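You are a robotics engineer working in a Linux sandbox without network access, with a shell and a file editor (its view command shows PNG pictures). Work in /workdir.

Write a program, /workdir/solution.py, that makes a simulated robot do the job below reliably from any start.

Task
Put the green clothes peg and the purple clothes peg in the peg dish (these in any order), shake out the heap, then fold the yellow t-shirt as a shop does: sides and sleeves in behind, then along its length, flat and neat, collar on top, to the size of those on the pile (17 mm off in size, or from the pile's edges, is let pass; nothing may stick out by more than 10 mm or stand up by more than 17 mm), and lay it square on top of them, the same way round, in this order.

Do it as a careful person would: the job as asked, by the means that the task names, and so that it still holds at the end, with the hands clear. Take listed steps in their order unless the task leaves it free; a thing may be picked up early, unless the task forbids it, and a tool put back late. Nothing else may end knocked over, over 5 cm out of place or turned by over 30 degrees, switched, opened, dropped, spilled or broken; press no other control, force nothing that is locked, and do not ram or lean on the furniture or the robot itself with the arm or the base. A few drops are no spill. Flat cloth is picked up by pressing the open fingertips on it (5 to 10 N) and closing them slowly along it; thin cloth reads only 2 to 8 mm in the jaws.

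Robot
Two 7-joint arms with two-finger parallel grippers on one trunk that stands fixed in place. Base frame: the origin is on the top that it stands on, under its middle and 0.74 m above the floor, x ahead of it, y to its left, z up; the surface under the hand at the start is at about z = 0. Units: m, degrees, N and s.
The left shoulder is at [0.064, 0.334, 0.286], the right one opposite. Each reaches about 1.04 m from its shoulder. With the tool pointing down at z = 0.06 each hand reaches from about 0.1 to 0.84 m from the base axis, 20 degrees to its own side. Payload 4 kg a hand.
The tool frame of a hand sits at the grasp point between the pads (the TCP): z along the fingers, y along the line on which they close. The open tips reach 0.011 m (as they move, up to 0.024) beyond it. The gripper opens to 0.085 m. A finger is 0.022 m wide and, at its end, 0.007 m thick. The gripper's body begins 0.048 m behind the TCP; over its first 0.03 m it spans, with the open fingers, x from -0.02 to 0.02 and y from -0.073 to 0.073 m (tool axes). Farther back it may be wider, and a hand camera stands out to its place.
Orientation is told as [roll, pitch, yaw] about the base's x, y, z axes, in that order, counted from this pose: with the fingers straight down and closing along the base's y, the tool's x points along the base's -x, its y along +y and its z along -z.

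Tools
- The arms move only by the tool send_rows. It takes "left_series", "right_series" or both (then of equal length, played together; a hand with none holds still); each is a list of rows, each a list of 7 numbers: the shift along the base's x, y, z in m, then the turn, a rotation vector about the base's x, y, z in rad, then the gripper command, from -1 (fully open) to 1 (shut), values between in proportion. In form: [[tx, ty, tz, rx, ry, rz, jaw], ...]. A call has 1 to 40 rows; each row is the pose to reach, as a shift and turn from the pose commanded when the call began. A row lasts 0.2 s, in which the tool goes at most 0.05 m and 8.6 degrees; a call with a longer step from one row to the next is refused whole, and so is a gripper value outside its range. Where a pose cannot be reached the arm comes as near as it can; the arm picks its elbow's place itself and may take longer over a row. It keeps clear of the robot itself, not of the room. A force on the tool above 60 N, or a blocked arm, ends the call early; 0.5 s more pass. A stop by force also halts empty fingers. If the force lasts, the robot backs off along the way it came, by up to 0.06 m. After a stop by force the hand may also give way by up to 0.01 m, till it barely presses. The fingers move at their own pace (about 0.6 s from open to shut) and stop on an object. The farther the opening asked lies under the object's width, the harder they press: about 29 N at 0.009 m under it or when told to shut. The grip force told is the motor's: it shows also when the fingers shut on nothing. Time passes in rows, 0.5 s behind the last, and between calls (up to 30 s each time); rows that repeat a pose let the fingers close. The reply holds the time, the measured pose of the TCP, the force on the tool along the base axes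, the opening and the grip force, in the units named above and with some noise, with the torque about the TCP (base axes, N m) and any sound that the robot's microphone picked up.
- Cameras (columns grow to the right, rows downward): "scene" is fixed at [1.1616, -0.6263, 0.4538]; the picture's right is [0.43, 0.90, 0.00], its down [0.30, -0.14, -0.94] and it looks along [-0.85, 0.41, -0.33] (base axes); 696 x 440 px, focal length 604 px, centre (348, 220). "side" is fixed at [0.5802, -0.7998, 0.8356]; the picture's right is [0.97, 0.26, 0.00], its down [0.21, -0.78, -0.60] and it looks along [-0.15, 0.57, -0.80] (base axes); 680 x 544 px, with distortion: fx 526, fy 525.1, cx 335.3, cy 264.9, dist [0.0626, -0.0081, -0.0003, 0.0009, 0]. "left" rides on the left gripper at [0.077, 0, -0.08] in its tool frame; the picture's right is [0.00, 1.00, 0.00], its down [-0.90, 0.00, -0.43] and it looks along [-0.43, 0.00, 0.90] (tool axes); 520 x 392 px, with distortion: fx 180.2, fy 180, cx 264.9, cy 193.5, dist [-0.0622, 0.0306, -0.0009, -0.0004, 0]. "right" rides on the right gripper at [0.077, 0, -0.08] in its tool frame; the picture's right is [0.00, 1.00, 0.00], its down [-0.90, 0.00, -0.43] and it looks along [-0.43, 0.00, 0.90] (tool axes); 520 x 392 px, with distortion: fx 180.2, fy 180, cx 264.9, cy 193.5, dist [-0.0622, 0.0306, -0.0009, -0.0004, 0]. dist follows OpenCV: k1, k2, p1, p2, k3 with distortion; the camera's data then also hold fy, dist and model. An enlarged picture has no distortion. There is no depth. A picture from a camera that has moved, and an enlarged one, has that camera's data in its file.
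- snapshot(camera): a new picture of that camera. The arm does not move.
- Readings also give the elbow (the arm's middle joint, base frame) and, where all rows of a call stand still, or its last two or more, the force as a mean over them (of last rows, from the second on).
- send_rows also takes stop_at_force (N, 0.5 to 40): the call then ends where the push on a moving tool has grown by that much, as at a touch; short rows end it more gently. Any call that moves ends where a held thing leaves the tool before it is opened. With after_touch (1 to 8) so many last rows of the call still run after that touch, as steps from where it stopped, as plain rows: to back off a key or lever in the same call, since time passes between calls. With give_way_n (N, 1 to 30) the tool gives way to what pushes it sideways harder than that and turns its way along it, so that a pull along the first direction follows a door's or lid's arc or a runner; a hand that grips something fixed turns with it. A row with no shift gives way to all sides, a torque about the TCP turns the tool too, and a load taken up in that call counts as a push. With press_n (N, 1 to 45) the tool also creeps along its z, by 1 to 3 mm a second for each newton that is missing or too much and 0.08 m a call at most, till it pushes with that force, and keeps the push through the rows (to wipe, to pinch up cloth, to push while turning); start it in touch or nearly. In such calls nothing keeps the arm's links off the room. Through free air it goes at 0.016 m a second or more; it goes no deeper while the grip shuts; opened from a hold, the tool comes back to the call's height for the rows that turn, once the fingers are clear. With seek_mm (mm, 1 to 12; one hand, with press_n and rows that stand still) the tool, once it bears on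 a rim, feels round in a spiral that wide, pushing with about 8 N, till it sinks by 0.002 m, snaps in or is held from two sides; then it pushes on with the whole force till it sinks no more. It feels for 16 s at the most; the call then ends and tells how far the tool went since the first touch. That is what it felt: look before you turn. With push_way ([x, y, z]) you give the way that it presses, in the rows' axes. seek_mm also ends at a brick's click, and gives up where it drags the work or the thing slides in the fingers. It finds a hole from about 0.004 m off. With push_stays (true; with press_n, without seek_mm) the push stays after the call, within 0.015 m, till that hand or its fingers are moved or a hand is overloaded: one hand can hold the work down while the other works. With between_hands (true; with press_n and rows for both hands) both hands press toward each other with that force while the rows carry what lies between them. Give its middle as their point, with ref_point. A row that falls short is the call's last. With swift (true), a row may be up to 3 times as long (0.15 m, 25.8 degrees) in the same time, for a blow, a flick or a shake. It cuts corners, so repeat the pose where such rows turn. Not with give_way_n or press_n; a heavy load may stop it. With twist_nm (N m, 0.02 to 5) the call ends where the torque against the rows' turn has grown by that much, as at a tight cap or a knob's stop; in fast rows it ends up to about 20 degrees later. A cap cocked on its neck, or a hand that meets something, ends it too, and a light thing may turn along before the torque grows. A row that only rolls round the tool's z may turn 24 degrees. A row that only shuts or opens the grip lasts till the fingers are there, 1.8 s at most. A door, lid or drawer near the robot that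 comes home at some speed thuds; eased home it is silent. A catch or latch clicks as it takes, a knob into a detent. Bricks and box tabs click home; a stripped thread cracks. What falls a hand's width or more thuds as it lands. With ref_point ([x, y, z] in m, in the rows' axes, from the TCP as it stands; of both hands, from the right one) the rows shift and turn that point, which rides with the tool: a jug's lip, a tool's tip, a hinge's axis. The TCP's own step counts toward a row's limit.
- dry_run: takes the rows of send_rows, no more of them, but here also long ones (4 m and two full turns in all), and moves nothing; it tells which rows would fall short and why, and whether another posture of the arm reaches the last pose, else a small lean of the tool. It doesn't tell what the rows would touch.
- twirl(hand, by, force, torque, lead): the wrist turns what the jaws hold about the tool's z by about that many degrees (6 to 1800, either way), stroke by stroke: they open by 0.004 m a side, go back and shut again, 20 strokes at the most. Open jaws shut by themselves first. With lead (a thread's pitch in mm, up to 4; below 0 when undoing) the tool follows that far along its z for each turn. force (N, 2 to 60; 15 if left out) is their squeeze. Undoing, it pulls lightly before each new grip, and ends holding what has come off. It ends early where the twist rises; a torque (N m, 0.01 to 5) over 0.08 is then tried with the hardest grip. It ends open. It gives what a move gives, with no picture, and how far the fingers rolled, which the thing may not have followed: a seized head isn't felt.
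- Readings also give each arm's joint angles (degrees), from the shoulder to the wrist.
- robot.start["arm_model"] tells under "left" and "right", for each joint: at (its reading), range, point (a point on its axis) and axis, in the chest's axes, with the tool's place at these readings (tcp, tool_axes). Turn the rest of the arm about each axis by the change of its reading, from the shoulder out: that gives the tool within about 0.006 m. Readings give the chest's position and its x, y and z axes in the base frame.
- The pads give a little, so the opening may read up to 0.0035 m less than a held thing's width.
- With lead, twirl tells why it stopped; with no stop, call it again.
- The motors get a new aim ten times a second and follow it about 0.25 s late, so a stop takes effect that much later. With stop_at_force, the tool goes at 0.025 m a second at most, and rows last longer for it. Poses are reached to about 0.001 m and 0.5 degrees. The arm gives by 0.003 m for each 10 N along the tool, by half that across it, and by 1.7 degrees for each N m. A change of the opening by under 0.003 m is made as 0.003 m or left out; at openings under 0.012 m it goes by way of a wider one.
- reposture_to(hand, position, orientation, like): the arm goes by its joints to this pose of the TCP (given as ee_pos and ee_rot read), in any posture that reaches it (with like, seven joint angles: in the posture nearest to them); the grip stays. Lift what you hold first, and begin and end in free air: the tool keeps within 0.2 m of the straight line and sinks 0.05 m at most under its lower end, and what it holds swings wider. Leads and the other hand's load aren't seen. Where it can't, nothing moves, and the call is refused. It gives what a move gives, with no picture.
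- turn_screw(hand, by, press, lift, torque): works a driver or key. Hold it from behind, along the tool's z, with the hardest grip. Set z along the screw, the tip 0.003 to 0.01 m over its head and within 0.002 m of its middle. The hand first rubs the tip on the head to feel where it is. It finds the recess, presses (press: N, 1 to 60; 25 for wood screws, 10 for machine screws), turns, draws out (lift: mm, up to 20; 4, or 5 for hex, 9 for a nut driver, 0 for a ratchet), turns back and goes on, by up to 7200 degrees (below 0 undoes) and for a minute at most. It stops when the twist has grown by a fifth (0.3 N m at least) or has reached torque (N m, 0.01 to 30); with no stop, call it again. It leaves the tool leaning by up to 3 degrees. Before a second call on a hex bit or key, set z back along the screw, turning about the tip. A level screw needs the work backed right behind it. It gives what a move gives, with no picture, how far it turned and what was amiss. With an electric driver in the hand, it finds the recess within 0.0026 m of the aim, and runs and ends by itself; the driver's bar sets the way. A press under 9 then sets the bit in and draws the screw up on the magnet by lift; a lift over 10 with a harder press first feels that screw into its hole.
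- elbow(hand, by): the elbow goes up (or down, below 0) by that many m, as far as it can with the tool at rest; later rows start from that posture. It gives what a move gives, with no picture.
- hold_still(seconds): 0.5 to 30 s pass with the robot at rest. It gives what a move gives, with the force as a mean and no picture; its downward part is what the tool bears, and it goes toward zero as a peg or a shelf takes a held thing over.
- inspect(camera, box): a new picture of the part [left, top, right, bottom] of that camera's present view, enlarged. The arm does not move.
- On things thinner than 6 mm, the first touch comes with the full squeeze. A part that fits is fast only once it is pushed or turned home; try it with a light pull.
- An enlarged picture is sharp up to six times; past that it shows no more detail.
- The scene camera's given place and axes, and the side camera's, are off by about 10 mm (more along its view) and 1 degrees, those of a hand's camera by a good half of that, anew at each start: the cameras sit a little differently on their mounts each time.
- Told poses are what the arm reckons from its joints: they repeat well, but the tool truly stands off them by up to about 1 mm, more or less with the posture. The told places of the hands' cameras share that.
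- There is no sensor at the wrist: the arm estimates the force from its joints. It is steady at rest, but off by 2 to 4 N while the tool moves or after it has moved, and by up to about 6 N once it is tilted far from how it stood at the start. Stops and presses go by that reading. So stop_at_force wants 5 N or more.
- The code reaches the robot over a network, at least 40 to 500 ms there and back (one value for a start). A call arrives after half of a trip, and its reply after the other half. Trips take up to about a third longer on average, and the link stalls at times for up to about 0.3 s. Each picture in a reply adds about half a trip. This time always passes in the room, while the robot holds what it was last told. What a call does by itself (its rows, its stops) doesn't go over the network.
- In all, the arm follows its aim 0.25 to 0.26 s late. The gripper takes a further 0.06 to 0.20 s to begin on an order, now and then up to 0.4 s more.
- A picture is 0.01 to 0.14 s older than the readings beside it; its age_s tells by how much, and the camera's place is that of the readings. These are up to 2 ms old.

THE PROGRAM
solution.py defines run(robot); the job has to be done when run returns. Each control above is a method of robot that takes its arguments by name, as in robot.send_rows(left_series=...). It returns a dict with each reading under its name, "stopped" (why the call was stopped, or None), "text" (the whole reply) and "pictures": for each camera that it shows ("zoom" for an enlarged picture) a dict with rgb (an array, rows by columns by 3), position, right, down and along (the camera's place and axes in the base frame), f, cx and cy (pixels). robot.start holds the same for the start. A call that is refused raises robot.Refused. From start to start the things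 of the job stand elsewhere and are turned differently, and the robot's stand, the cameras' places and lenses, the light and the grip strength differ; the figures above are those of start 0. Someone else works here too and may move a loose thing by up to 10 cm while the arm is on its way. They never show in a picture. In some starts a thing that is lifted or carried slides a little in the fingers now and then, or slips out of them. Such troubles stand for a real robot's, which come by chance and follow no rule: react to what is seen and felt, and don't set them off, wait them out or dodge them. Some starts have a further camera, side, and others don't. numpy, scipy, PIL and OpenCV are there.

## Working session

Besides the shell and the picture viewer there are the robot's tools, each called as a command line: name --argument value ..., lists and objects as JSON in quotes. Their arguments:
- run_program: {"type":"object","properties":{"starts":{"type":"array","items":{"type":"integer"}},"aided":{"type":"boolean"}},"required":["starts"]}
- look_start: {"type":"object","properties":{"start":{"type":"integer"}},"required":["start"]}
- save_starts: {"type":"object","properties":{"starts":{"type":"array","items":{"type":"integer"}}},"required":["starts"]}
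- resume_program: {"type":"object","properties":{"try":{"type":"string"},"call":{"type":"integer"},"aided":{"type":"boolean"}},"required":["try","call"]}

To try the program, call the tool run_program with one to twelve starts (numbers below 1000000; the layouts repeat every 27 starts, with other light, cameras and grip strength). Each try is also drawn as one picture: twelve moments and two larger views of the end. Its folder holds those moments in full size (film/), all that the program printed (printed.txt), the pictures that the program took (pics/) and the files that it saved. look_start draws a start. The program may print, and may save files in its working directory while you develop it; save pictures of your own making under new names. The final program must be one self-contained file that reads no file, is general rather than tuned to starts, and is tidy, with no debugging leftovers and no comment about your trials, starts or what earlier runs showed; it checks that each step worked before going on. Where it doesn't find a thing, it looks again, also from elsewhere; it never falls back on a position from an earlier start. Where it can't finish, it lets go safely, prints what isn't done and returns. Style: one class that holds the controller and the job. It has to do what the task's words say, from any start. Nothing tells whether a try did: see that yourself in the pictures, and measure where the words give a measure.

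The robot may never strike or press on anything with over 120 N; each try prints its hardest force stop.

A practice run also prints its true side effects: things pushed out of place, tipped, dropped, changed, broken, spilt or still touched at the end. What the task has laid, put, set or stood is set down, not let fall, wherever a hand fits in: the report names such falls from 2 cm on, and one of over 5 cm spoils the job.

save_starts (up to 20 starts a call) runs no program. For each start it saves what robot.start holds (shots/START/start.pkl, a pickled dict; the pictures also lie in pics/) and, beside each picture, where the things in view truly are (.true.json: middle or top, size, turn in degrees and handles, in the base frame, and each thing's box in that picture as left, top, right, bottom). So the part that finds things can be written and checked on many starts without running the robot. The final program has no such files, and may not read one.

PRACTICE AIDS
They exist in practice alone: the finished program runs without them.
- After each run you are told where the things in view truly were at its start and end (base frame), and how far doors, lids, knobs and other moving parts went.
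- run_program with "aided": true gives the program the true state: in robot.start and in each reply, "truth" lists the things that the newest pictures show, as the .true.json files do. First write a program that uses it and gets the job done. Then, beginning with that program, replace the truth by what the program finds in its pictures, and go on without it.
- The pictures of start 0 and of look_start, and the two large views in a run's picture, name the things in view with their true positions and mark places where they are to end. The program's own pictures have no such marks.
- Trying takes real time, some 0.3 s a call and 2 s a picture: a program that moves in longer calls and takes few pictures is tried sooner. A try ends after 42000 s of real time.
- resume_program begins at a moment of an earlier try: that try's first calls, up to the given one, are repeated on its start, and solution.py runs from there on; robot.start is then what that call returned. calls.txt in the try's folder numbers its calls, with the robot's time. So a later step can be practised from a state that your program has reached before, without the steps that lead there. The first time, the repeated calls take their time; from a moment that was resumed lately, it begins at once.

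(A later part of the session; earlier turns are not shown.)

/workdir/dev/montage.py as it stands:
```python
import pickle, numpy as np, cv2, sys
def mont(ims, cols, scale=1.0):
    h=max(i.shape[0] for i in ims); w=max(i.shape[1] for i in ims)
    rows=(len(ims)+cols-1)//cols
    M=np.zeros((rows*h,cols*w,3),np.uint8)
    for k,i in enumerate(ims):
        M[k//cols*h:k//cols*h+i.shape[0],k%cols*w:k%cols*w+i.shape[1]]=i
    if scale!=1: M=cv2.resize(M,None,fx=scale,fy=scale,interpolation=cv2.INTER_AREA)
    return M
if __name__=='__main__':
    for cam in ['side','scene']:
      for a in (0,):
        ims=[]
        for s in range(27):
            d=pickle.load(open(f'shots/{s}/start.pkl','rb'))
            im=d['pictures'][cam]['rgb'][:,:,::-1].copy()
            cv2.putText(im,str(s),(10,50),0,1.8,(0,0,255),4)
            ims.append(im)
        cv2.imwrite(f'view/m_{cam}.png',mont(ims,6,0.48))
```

View /workdir/view/cat.png

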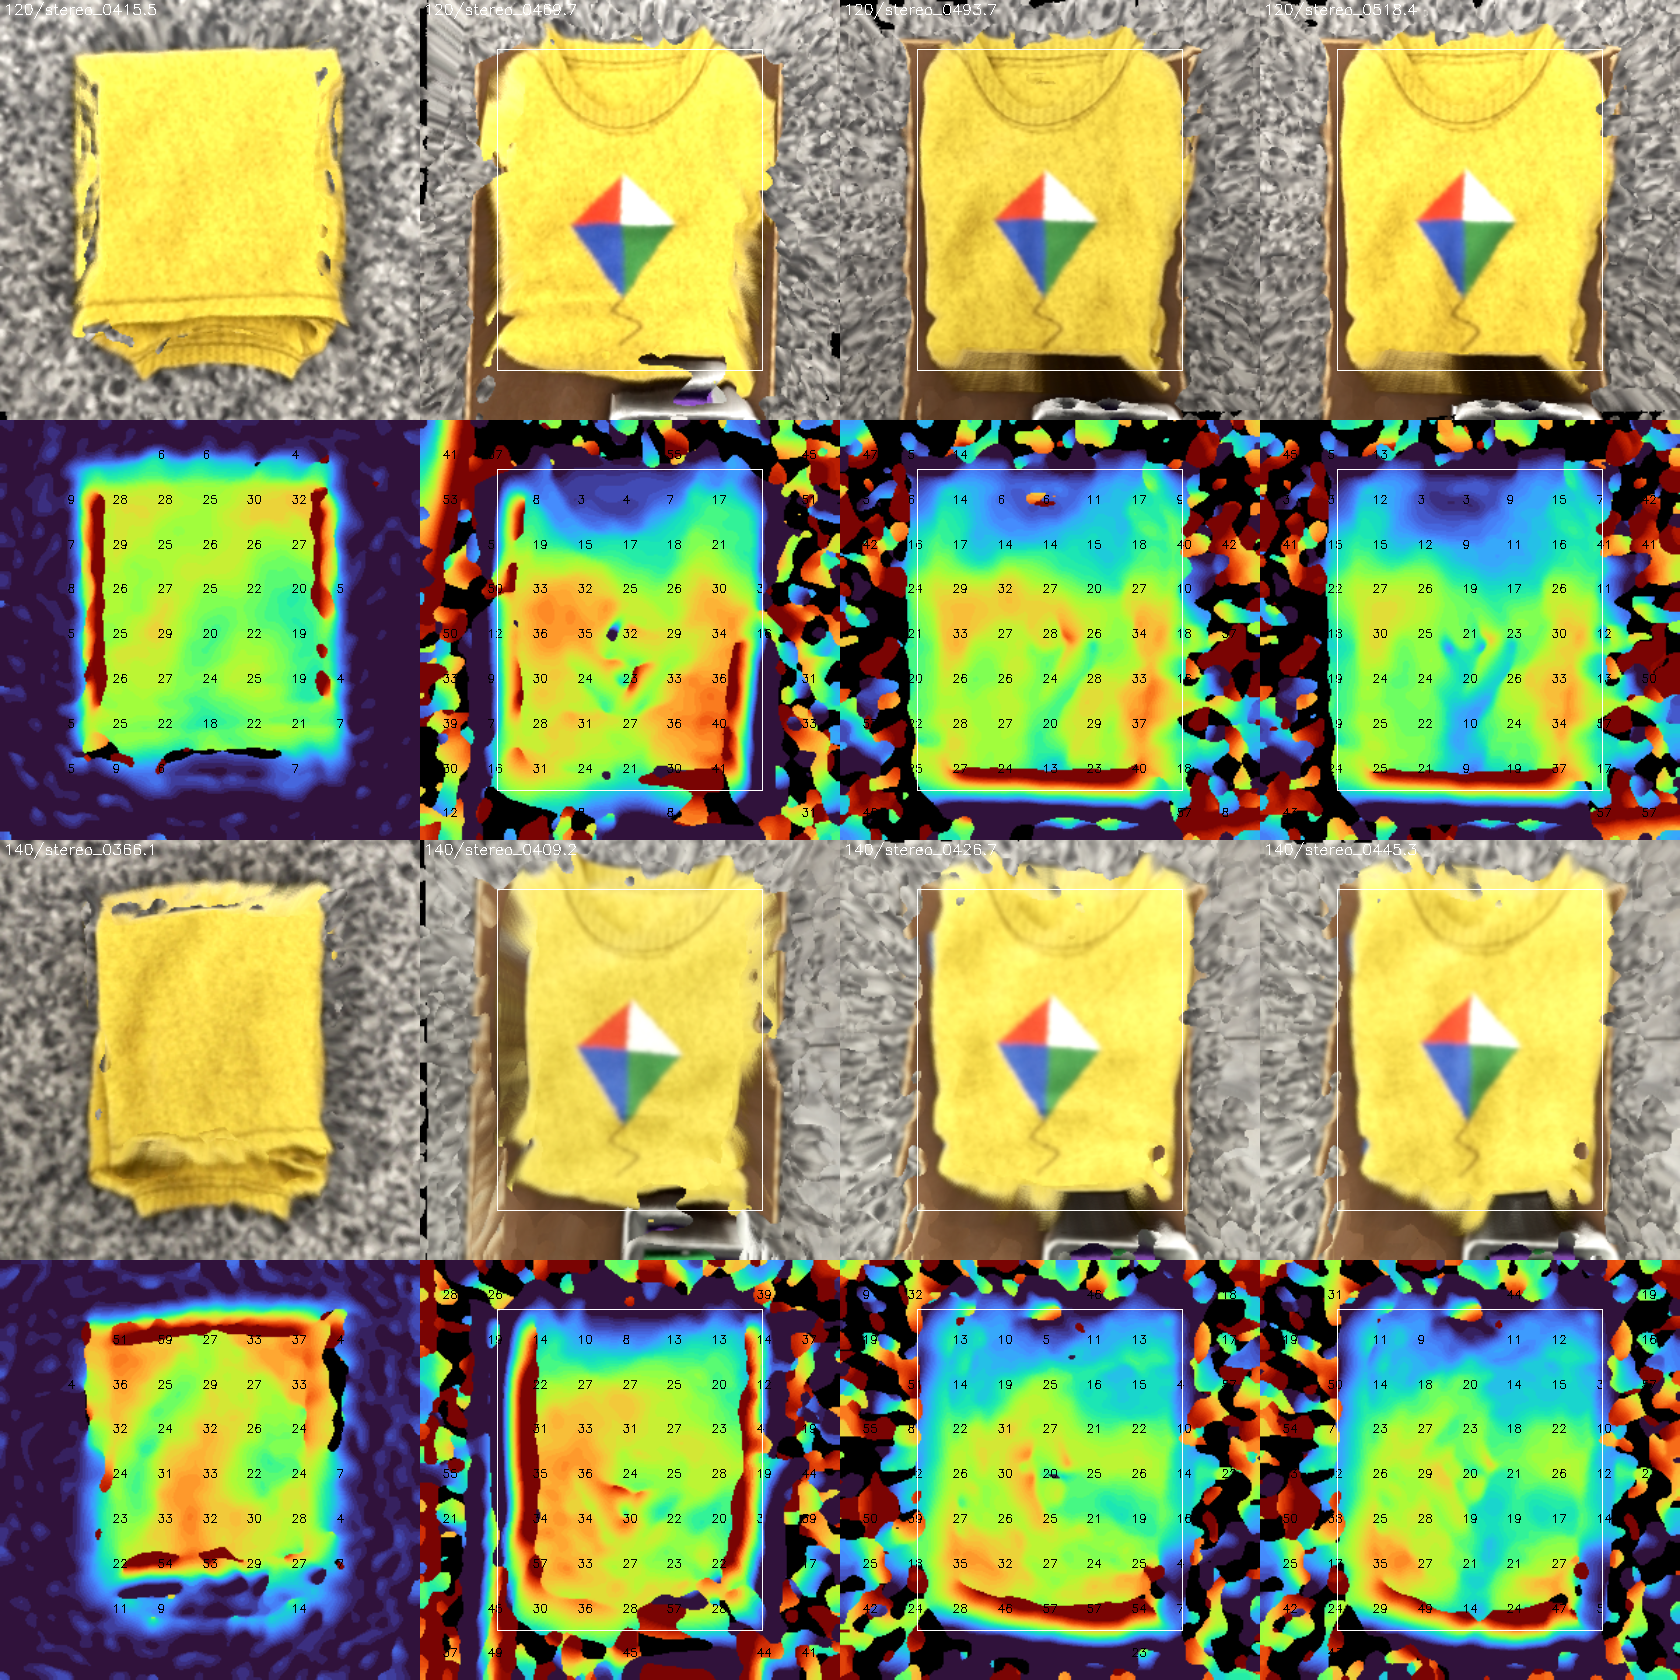

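```bash
cd /workdir; for r in 015_start140 015_start120; do echo == $r; grep -E '\]    (pinch|release|swing|pat) ' runs/$r/log.txt | python3 -c "
import sys,re,ast
for l in sys.stdin:
    h=re.findall(r' ([lr]) (\[.*?\]) F(\[.*?\]) g([\d.]+)',l); P=[(a,ast.literal_eval(b),ast.literal_eval(c),d) for a,b,c,d in h]
    if min(p[1][2] for p in P)<0.012 or 'pat' in l or 0.05<min(p[1][2] for p in P)<0.07: print(re.search(r't=[\d.]+\] +\w+',l)[0],*['%s z%.0f lean%.0f,%.0f gap%.0f F%s g%s |'%(a,b[2]*1e3,b[3],b[4],b[6]*1e3,c,d) for a,b,c,d in P])
"; done; grep -E '\]    (pinch|release|swing|pat|fold|stack|go|draw_out) ' runs/015_start140/log.txt | awk '{print $1,$2,$3,$4}' | tr '\n' ';' | cut -c1-4000
```

```text
== 015_start140
t=186.5]    pinch l z0 lean0,0 gap38 F[1.8, -0.4, 7.6] g0.0375 | r z4 lean-4,7 gap38 F[0.1, -0.9, 0.9] g0.0372 |
t=188.1]    pinch l z0 lean0,0 gap0 F[2.0, 0.3, 4.3] g0.0024 | r z2 lean-4,7 gap0 F[0.7, -0.7, 3.3] g0.0024 |
t=212.1]    release l z4 lean0,0 gap24 F[2.5, -0.5, 1.6] g0.0243 | r z5 lean2,6 gap24 F[0.3, -0.5, 0.1] g0.0243 |
t=232.6]    pinch l z0 lean0,0 gap34 F[3.2, 1.5, 5.6] g0.0345 | r z0 lean0,0 gap34 F[-0.7, -0.7, 6.1] g0.0345 |
t=234.2]    pinch l z0 lean0,0 gap0 F[1.0, -2.1, 2.9] g0.0039 | r z0 lean0,0 gap0 F[-0.3, -1.0, 3.8] g0.0021 |
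t=247.5]    release l z4 lean0,0 gap24 F[0.8, 0.9, -1.1] g0.0237 | r z4 lean0,0 gap24 F[0.1, -1.7, 0.0] g0.0237 |
t=268.5]    pinch l z0 lean0,0 gap32 F[2.1, 0.7, 4.2] g0.0321 | r z0 lean0,0 gap32 F[-1.7, 0.5, 12.1] g0.0321 |
t=270.1]    pinch l z0 lean0,0 gap0 F[2.7, -0.6, 2.1] g0.0021 | r z0 lean0,0 gap0 F[2.0, -1.9, 8.4] g0.0048 |
t=274.6]    release l z8 lean0,0 gap24 F[3.7, 0.0, -2.7] g0.024 | r z8 lean0,0 gap24 F[0.5, -0.5, 1.0] g0.0243 |
t=299.1]    pinch l z0 lean0,0 gap32 F[1.0, -0.1, 6.3] g0.0333 | r z0 lean0,0 gap32 F[-0.7, -0.7, 5.9] g0.0327 |
t=300.7]    pinch l z0 lean0,0 gap0 F[0.0, 0.4, 6.9] g0.0021 | r z0 lean0,0 gap0 F[0.2, 0.7, 3.8] g0.0024 |
t=305.4]    release l z10 lean0,0 gap24 F[2.3, -1.1, -1.7] g0.024 | r z10 lean0,0 gap24 F[-0.2, 0.8, -1.4] g0.024 |
t=328.3]    pinch l z2 lean2,-6 gap32 F[0.3, 0.4, 1.5] g0.0333 | r z2 lean-6,2 gap32 F[-1.4, -1.1, 8.3] g0.0324 |
t=329.9]    pinch l z1 lean2,-6 gap0 F[1.0, 0.7, 4.2] g0.0015 | r z1 lean-6,2 gap0 F[0.6, 0.7, 5.0] g0.0015 |
t=335.7]    release l z5 lean0,0 gap24 F[1.1, 0.5, 1.1] g0.024 | r z7 lean-9,8 gap24 F[0.5, -0.2, -0.3] g0.0237 |
t=356.3]    swing r z4 lean0,0 gap85 F[-0.3, -1.3, 12.9] g0.0861 |
t=358.9]    swing r z4 lean0,0 gap85 F[-1.6, -0.9, 7.9] g0.0873 |
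t=382.4]    pinch l z8 lean-16,-13 gap42 F[2.9, 0.3, 1.8] g0.0423 | r z8 lean20,-6 gap42 F[0.1, -0.6, 4.6] g0.0423 |
t=384.5]    pinch l z4 lean-16,-13 gap0 F[-0.6, 2.5, 9.6] g0.0069 | r z4 lean20,-6 gap0 F[-1.2, 2.5, 12.3] g0.0072 |
t=399.0]    release l z57 lean-4,-4 gap24 F[-2.6, 3.3, 8.8] g0.0249 | r z62 lean26,24 gap24 F[-3.2, 0.4, 6.4] g0.0249 |
t=414.8]    pat l z61 lean0,0 gap85 F[3.0, 2.1, 5.6] g0.0855 |
t=417.0]    pat l z61 lean0,0 gap85 F[0.4, 1.4, 3.4] g0.0852 |
t=419.2]    pat l z61 lean0,0 gap85 F[3.8, 0.5, -1.1] g0.0852 |
t=420.6]    pat l z140 lean0,0 gap85 F[1.3, 0.5, -1.6] g0.0852 |
t=431.0]    pat l z61 lean0,0 gap20 F[1.5, -0.3, 2.2] g0.0201 |
t=433.1]    pat l z61 lean0,0 gap20 F[0.1, 0.2, 4.3] g0.0204 |
t=435.1]    pat l z61 lean0,0 gap20 F[2.8, -0.2, 3.4] g0.0201 |
t=437.0]    pat l z61 lean0,0 gap20 F[1.6, 0.7, 2.3] g0.0201 |
t=438.4]    pat l z140 lean0,0 gap20 F[0.9, 0.4, 1.9] g0.0201 |
== 015_start120
t=208.5]    pinch l z0 lean0,0 gap38 F[-0.1, 0.9, 4.8] g0.0384 | r z0 lean0,0 gap38 F[-0.2, 0.5, 8.9] g0.0396 |
t=210.4]    pinch l z0 lean0,0 gap0 F[1.7, 1.9, 1.9] g0.0024 | r z0 lean0,0 gap0 F[-1.3, 0.9, 6.4] g0.0024 |
t=234.7]    release l z7 lean-18,0 gap24 F[0.5, 0.9, 0.0] g0.0236 | r z4 lean0,0 gap24 F[0.3, 2.8, 4.2] g0.0244 |
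t=268.3]    pinch l z0 lean0,0 gap34 F[0.9, 0.9, 7.6] g0.0348 | r z0 lean0,0 gap34 F[-1.8, -0.5, 7.4] g0.0336 |
t=270.1]    pinch l z0 lean0,0 gap0 F[2.4, 0.4, 4.4] g0.0064 | r z0 lean0,0 gap0 F[2.0, 1.9, 5.7] g0.0028 |
t=289.9]    release l z5 lean-3,5 gap24 F[-0.3, 1.3, -0.8] g0.0236 | r z11 lean-9,29 gap24 F[0.9, 0.4, 3.3] g0.0236 |
t=322.1]    pinch l z0 lean0,0 gap32 F[1.2, -0.5, 4.2] g0.0328 | r z0 lean0,0 gap32 F[-2.0, 1.1, 10.3] g0.0328 |
t=323.9]    pinch l z0 lean0,0 gap0 F[1.2, -0.7, 3.4] g0.0032 | r z0 lean0,0 gap0 F[0.9, 0.7, 8.5] g0.0024 |
t=329.1]    release l z4 lean0,0 gap24 F[-0.1, 0.0, 0.8] g0.024 | r z4 lean0,0 gap24 F[-0.4, 1.0, 5.6] g0.0248 |
t=358.3]    pinch l z0 lean0,0 gap32 F[-1.0, 1.3, 4.6] g0.0324 | r z6 lean-24,-7 gap32 F[-1.1, 2.7, 8.4] g0.032 |
t=360.2]    pinch l z0 lean0,0 gap0 F[-1.0, 1.9, 2.9] g0.0024 | r z5 lean-24,-7 gap0 F[-0.8, 4.8, 5.9] g0.0024 |
t=365.6]    release l z6 lean0,0 gap24 F[2.3, 0.6, 0.6] g0.0244 | r z6 lean0,0 gap24 F[-0.5, 1.5, 8.6] g0.0244 |
t=394.7]    pinch l z1 lean-2,-2 gap32 F[-1.2, 0.8, 6.3] g0.0328 | r z3 lean-4,12 gap32 F[0.0, 1.7, 6.5] g0.032 |
t=396.6]    pinch l z0 lean-2,-2 gap0 F[2.3, 2.9, 8.0] g0.002 | r z2 lean-4,12 gap0 F[2.0, 2.3, 6.7] g0.0016 |
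t=403.9]    release l z6 lean-3,5 gap24 F[1.5, -0.7, 1.3] g0.0236 | r z8 lean-10,15 gap24 F[2.0, 1.4, 4.8] g0.024 |
t=437.3]    pinch l z6 lean-8,-5 gap64 F[-0.3, 4.0, 4.5] g0.0648 | r z10 lean-18,10 gap64 F[0.9, 1.5, 4.4] g0.0648 |
t=439.7]    pinch l z1 lean-8,-5 gap0 F[4.9, 1.8, 12.5] g0.0096 | r z4 lean-18,10 gap0 F[0.1, 3.8, 9.0] g0.0084 |
t=455.4]    release l z62 lean12,-0 gap24 F[-0.4, 1.0, 2.1] g0.0244 | r z61 lean-6,0 gap24 F[0.1, 1.9, 5.5] g0.024 |
t=476.7]    pat r z61 lean0,0 gap85 F[0.0, 1.0, 6.1] g0.0852 |
t=479.3]    pat r z61 lean0,0 gap85 F[0.4, 3.0, 7.2] g0.0852 |
t=482.0]    pat r z61 lean0,0 gap85 F[1.8, 2.2, 4.0] g0.0852 |
t=483.9]    pat r z140 lean0,0 gap85 F[0.6, 2.1, 2.7] g0.0852 |
t=499.8]    pat r z61 lean0,0 gap20 F[-0.1, 0.9, 4.0] g0.02 |
t=502.3]    pat r z61 lean0,0 gap20 F[-0.8, 0.2, 7.1] g0.02 |
t=504.6]    pat r z61 lean0,0 gap20 F[-0.1, 1.4, 5.7] g0.02 |
t=506.8]    pat r z61 lean0,0 gap20 F[-1.0, 1.5, 2.7] g0.02 |
t=508.5]    pat r z140 lean0,0 gap20 F[-0.3, 1.4, 1.2] g0.02 |
[42s t=20.0] go 14;[53s t=24.8] go 14;[61s t=28.0] go 5;[72s t=32.8] go 14;[84s t=38.6] go 19;[94s t=43.0] go 12;[125s t=52.9] go 10;[135s t=56.4] go 7;[147s t=61.8] go 12;[155s t=65.3] go 6;[172s t=72.1] go 5;[187s t=78.5] go 14;[236s t=97.8] go 7;[251s t=104.0] go 12;[305s t=123.0] go 6;[450s t=158.3] go 16;[516s t=182.6] go 24;[524s t=185.1] pinch 2;[542s t=186.5] pinch 4;[584s t=188.1] pinch 5;[854s t=192.4] draw_out 14;[1046s t=196.6] draw_out 13;[1120s t=200.4] draw_out 8;[1136s t=201.4] draw_out 1;[1217s t=205.3] draw_out 8;[1340s t=208.1] draw_out 9;[1506s t=210.5] draw_out 9;[1589s t=212.1] release 5;[1639s t=213.6] release 4;[1667s t=217.4] go 16;[1726s t=228.8] go 16;[1740s t=231.2] pinch 2;[1764s t=232.6] pinch 4;[1797s t=234.2] pinch 5;[1859s t=237.9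] draw_out 16;[1875s t=239.0] draw_out 1;[1888s t=239.8] draw_out 1;[1947s t=243.1] draw_out 11;[2044s t=245.9] draw_out 11;[2102s t=247.5] release 5;[2148s t=249.1] release 4;[2167s t=252.7] go 14;[2232s t=264.7] go 13;[2254s t=267.1] pinch 2;[2292s t=268.5] pinch 4;[2336s t=270.1] pinch 5;[2404s t=273.0] fold 10;[2433s t=274.6] release 5;[2452s t=276.1] release 4;[2458s t=278.7] go 10;[2504s t=295.2] go 16;[2512s t=297.7] pinch 2;[2528s t=299.1] pinch 4;[2572s t=300.7] pinch 5;[2823s t=303.8] fold 12;[2866s t=305.4] release 5;[2890s t=306.9] release 4;[2898s t=309.6] go 10;[2942s t=324.5] go 15;[2951s t=326.9] pinch 2;[2973s t=328.3] pinch 4;[3011s t=329.9] pinch 5;[3106s t=333.8] fold 16;[3154s t=335.7] release 5;[3179s t=336.9] release 3;[3187s t=339.6] go 10;[3213s t=347.5] go 12;[3238s t=354.7] go 11;[3263s t=356.3] swing 5;[3344s t=358.9] swing 10;[3374s t=360.1] swing 4;[3379s t=361.9] go 6;[3430s t=378.4] go 14;[3450s t=381.0] pinch 2;[3489s t=382.4] pinch 4;[3568s t=384.5] pinch 5;[3766s t=389.2] stack 14;[3926s t=392.6] stack 13;[4097s t=395.9] stack 12;[4246s t=399.0] release 8;[4298s t=401.2] release 4;[4309s t=405.0] go 16;[4336s t=413.0] go 14;[4363s t=414.8] pat 6;[4428s t=417.0] pat 8;[4483s t=419.2] pat 8;[4519s t=420.6] pat 4;[4525s t=422.4] go 6;[4549s t=429.2] go 8;[4575s t=431.0] pat 6;[4646s t=433.1] pat 7;[4699s t=435.1] pat 7;[4747s t=437.0] pat 7;[4779s t=438.4] pat 4;[4784s t=440.3] go 6;[4809s t=448.5] go 8;
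```

```bash
cd /workdir; grep -h -E '\] (side|strip) ' runs/014_*/log.txt runs/015_start{85,120,140}/log.txt | python3 -c "
import sys,re,ast,numpy as np
for l in sys.stdin:
    if 'strip' in l: print('      ',l.split(']',1)[1].strip()); continue
    m=re.search(r'side (-?1) (\S+) (\[.*?\]) (\[\[.*)',l); a=np.array(ast.literal_eval(m[4]))*1e3
    print(m[1].rjust(2),m[2][:6],m[3].split()[-1][:6],'L',np.int32(a[:,0].round()),'R',np.int32(a[:,1].round()),'W',np.int32(np.diff(a).ravel().round()) if m[1]=='1' else '')
"; python3 dev/rev.py 015_start85,015_start120,015_start140 a 240 420
```

```text
-1 -0.087 209.46 L [-87 -89 -87 -89 -92 -93] R [160 157 159 218 245 172] W 
 1 0.0872 213.32 L [-90 -90 -88 -89 -91 -88] R [ 89  95  99  99 103 100] W [179 185 187 188 194 188]
       strip [  0.3767   0.1164 212.4808] [0.1875 0.4467] -0.21776441545328332
-1 -0.087 242.60 L [-156 -156 -156 -206 -228 -175] R [154 158 159 189 229 177] W 
-1 -0.087 243.46 L [-85 -89 -91 -92 -94 -94] R [155 158 159 190 229 178] W 
 1 0.0853 246.43 L [-89 -91 -91 -89 -93 -92] R [83 88 92 93 96 95] W [172 179 183 182 188 188]
       strip [  0.435    0.102  245.6939] [0.1824 0.4495] -0.21882608313149168
       strip [  0.4337   0.1012 245.6646] [0.1829 0.444 ] -0.21865734016138505
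       strip [  0.4345   0.1019 245.5001] [0.183  0.4458] -0.21921107265821274
-1 -0.082 213.37 L [-154 -156 -156 -207 -226 -179] R [156 156 161 217 246 186] W 
-1 -0.082 214.15 L [-86 -88 -87 -88 -89 -88] R [156 156 162 217 244 186] W 
 1 0.0781 217.89 L [-87 -88 -88 -90 -92 -84] R [81 84 89 88 92 93] W [168 172 176 178 184 177]
       strip [  0.4325  -0.0523 217.7424] [0.1771 0.4466] -0.21834622056930733
-1 -0.087 238.71 L [-85 -86 -85 -84 -82 -83] R [156 156 160 166 172 174] W 
 1 0.0912 ] L [-84 -86 -86 -83 -83 -86] R [93 97 98 96 94 93] W [177 183 184 179 177 179]
       strip [  0.2817   0.09   239.0734] [0.1815 0.4483] -0.2185775595959693
-1 -0.087 240.87 L [-86 -87 -87 -86 -85 -86] R [156 156 159 214 243 182] W 
 1 0.0894 243.84 L [-88 -85 -86 -87 -88 -87] R [87 90 89 85 85 84] W [174 176 175 172 173 171]
       strip [  0.3892  -0.0996 244.4633] [0.1748 0.4532] -0.21848195434035902
-1 -0.087 223.75 L [-154 -154 -155 -213 -228 -169] R [162 155 159 217 238 162] W 
-1 -0.087 223.79 L [-84 -87 -86 -87 -90 -89] R [163 155 160 219 241 166] W 
 1 0.0892 227.67 L [-87 -88 -85 -87 -89 -88] R [ 93  96  98 103 102 100] W [180 184 183 190 191 188]
       strip [  0.3484  -0.0023 226.8342] [0.1842 0.4523] -0.2128856124623507
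       strip [  0.3461  -0.0035 226.943 ] [0.1871 0.4427] -0.21600393016265967
       strip [  0.3465  -0.0028 226.9838] [0.1883 0.4366] -0.21469665539024088
-1 -0.084 301.38 L [-73 -79 -82 -80 -81 -81] R [158 156 159 216 235 171] W 
 1 0.0896 303.73 L [-75 -81 -81 -82 -80 -77] R [ 89  96  99 100 102 105] W [164 176 180 181 182 183]
       strip [  0.2728   0.0689 302.7229] [0.1801 0.4478] -0.2180958779623868
-1 -0.084 211.03 L [-83 -85 -85 -84 -84 -81] R [157 157 159 216 246 175] W 
 1 0.0854 214.44 L [-83 -85 -85 -85 -87 -82] R [ 95  96  98  98 102  99] W [178 181 182 182 188 182]
       strip [  0.3567   0.1418 214.1302] [0.1824 0.4442] -0.21828441461283093
-1 -0.082 223.58 L [-81 -81 -80 -82 -82 -82] R [160 156 160 221 246 181] W 
 1 0.0850 ] L [-82 -80 -81 -82 -83 -81] R [82 84 84 85 93 92] W [163 165 165 166 176 173]
       strip [  0.3908   0.0235 225.4016] [0.165  0.4487] -0.2178924960737183
16
```

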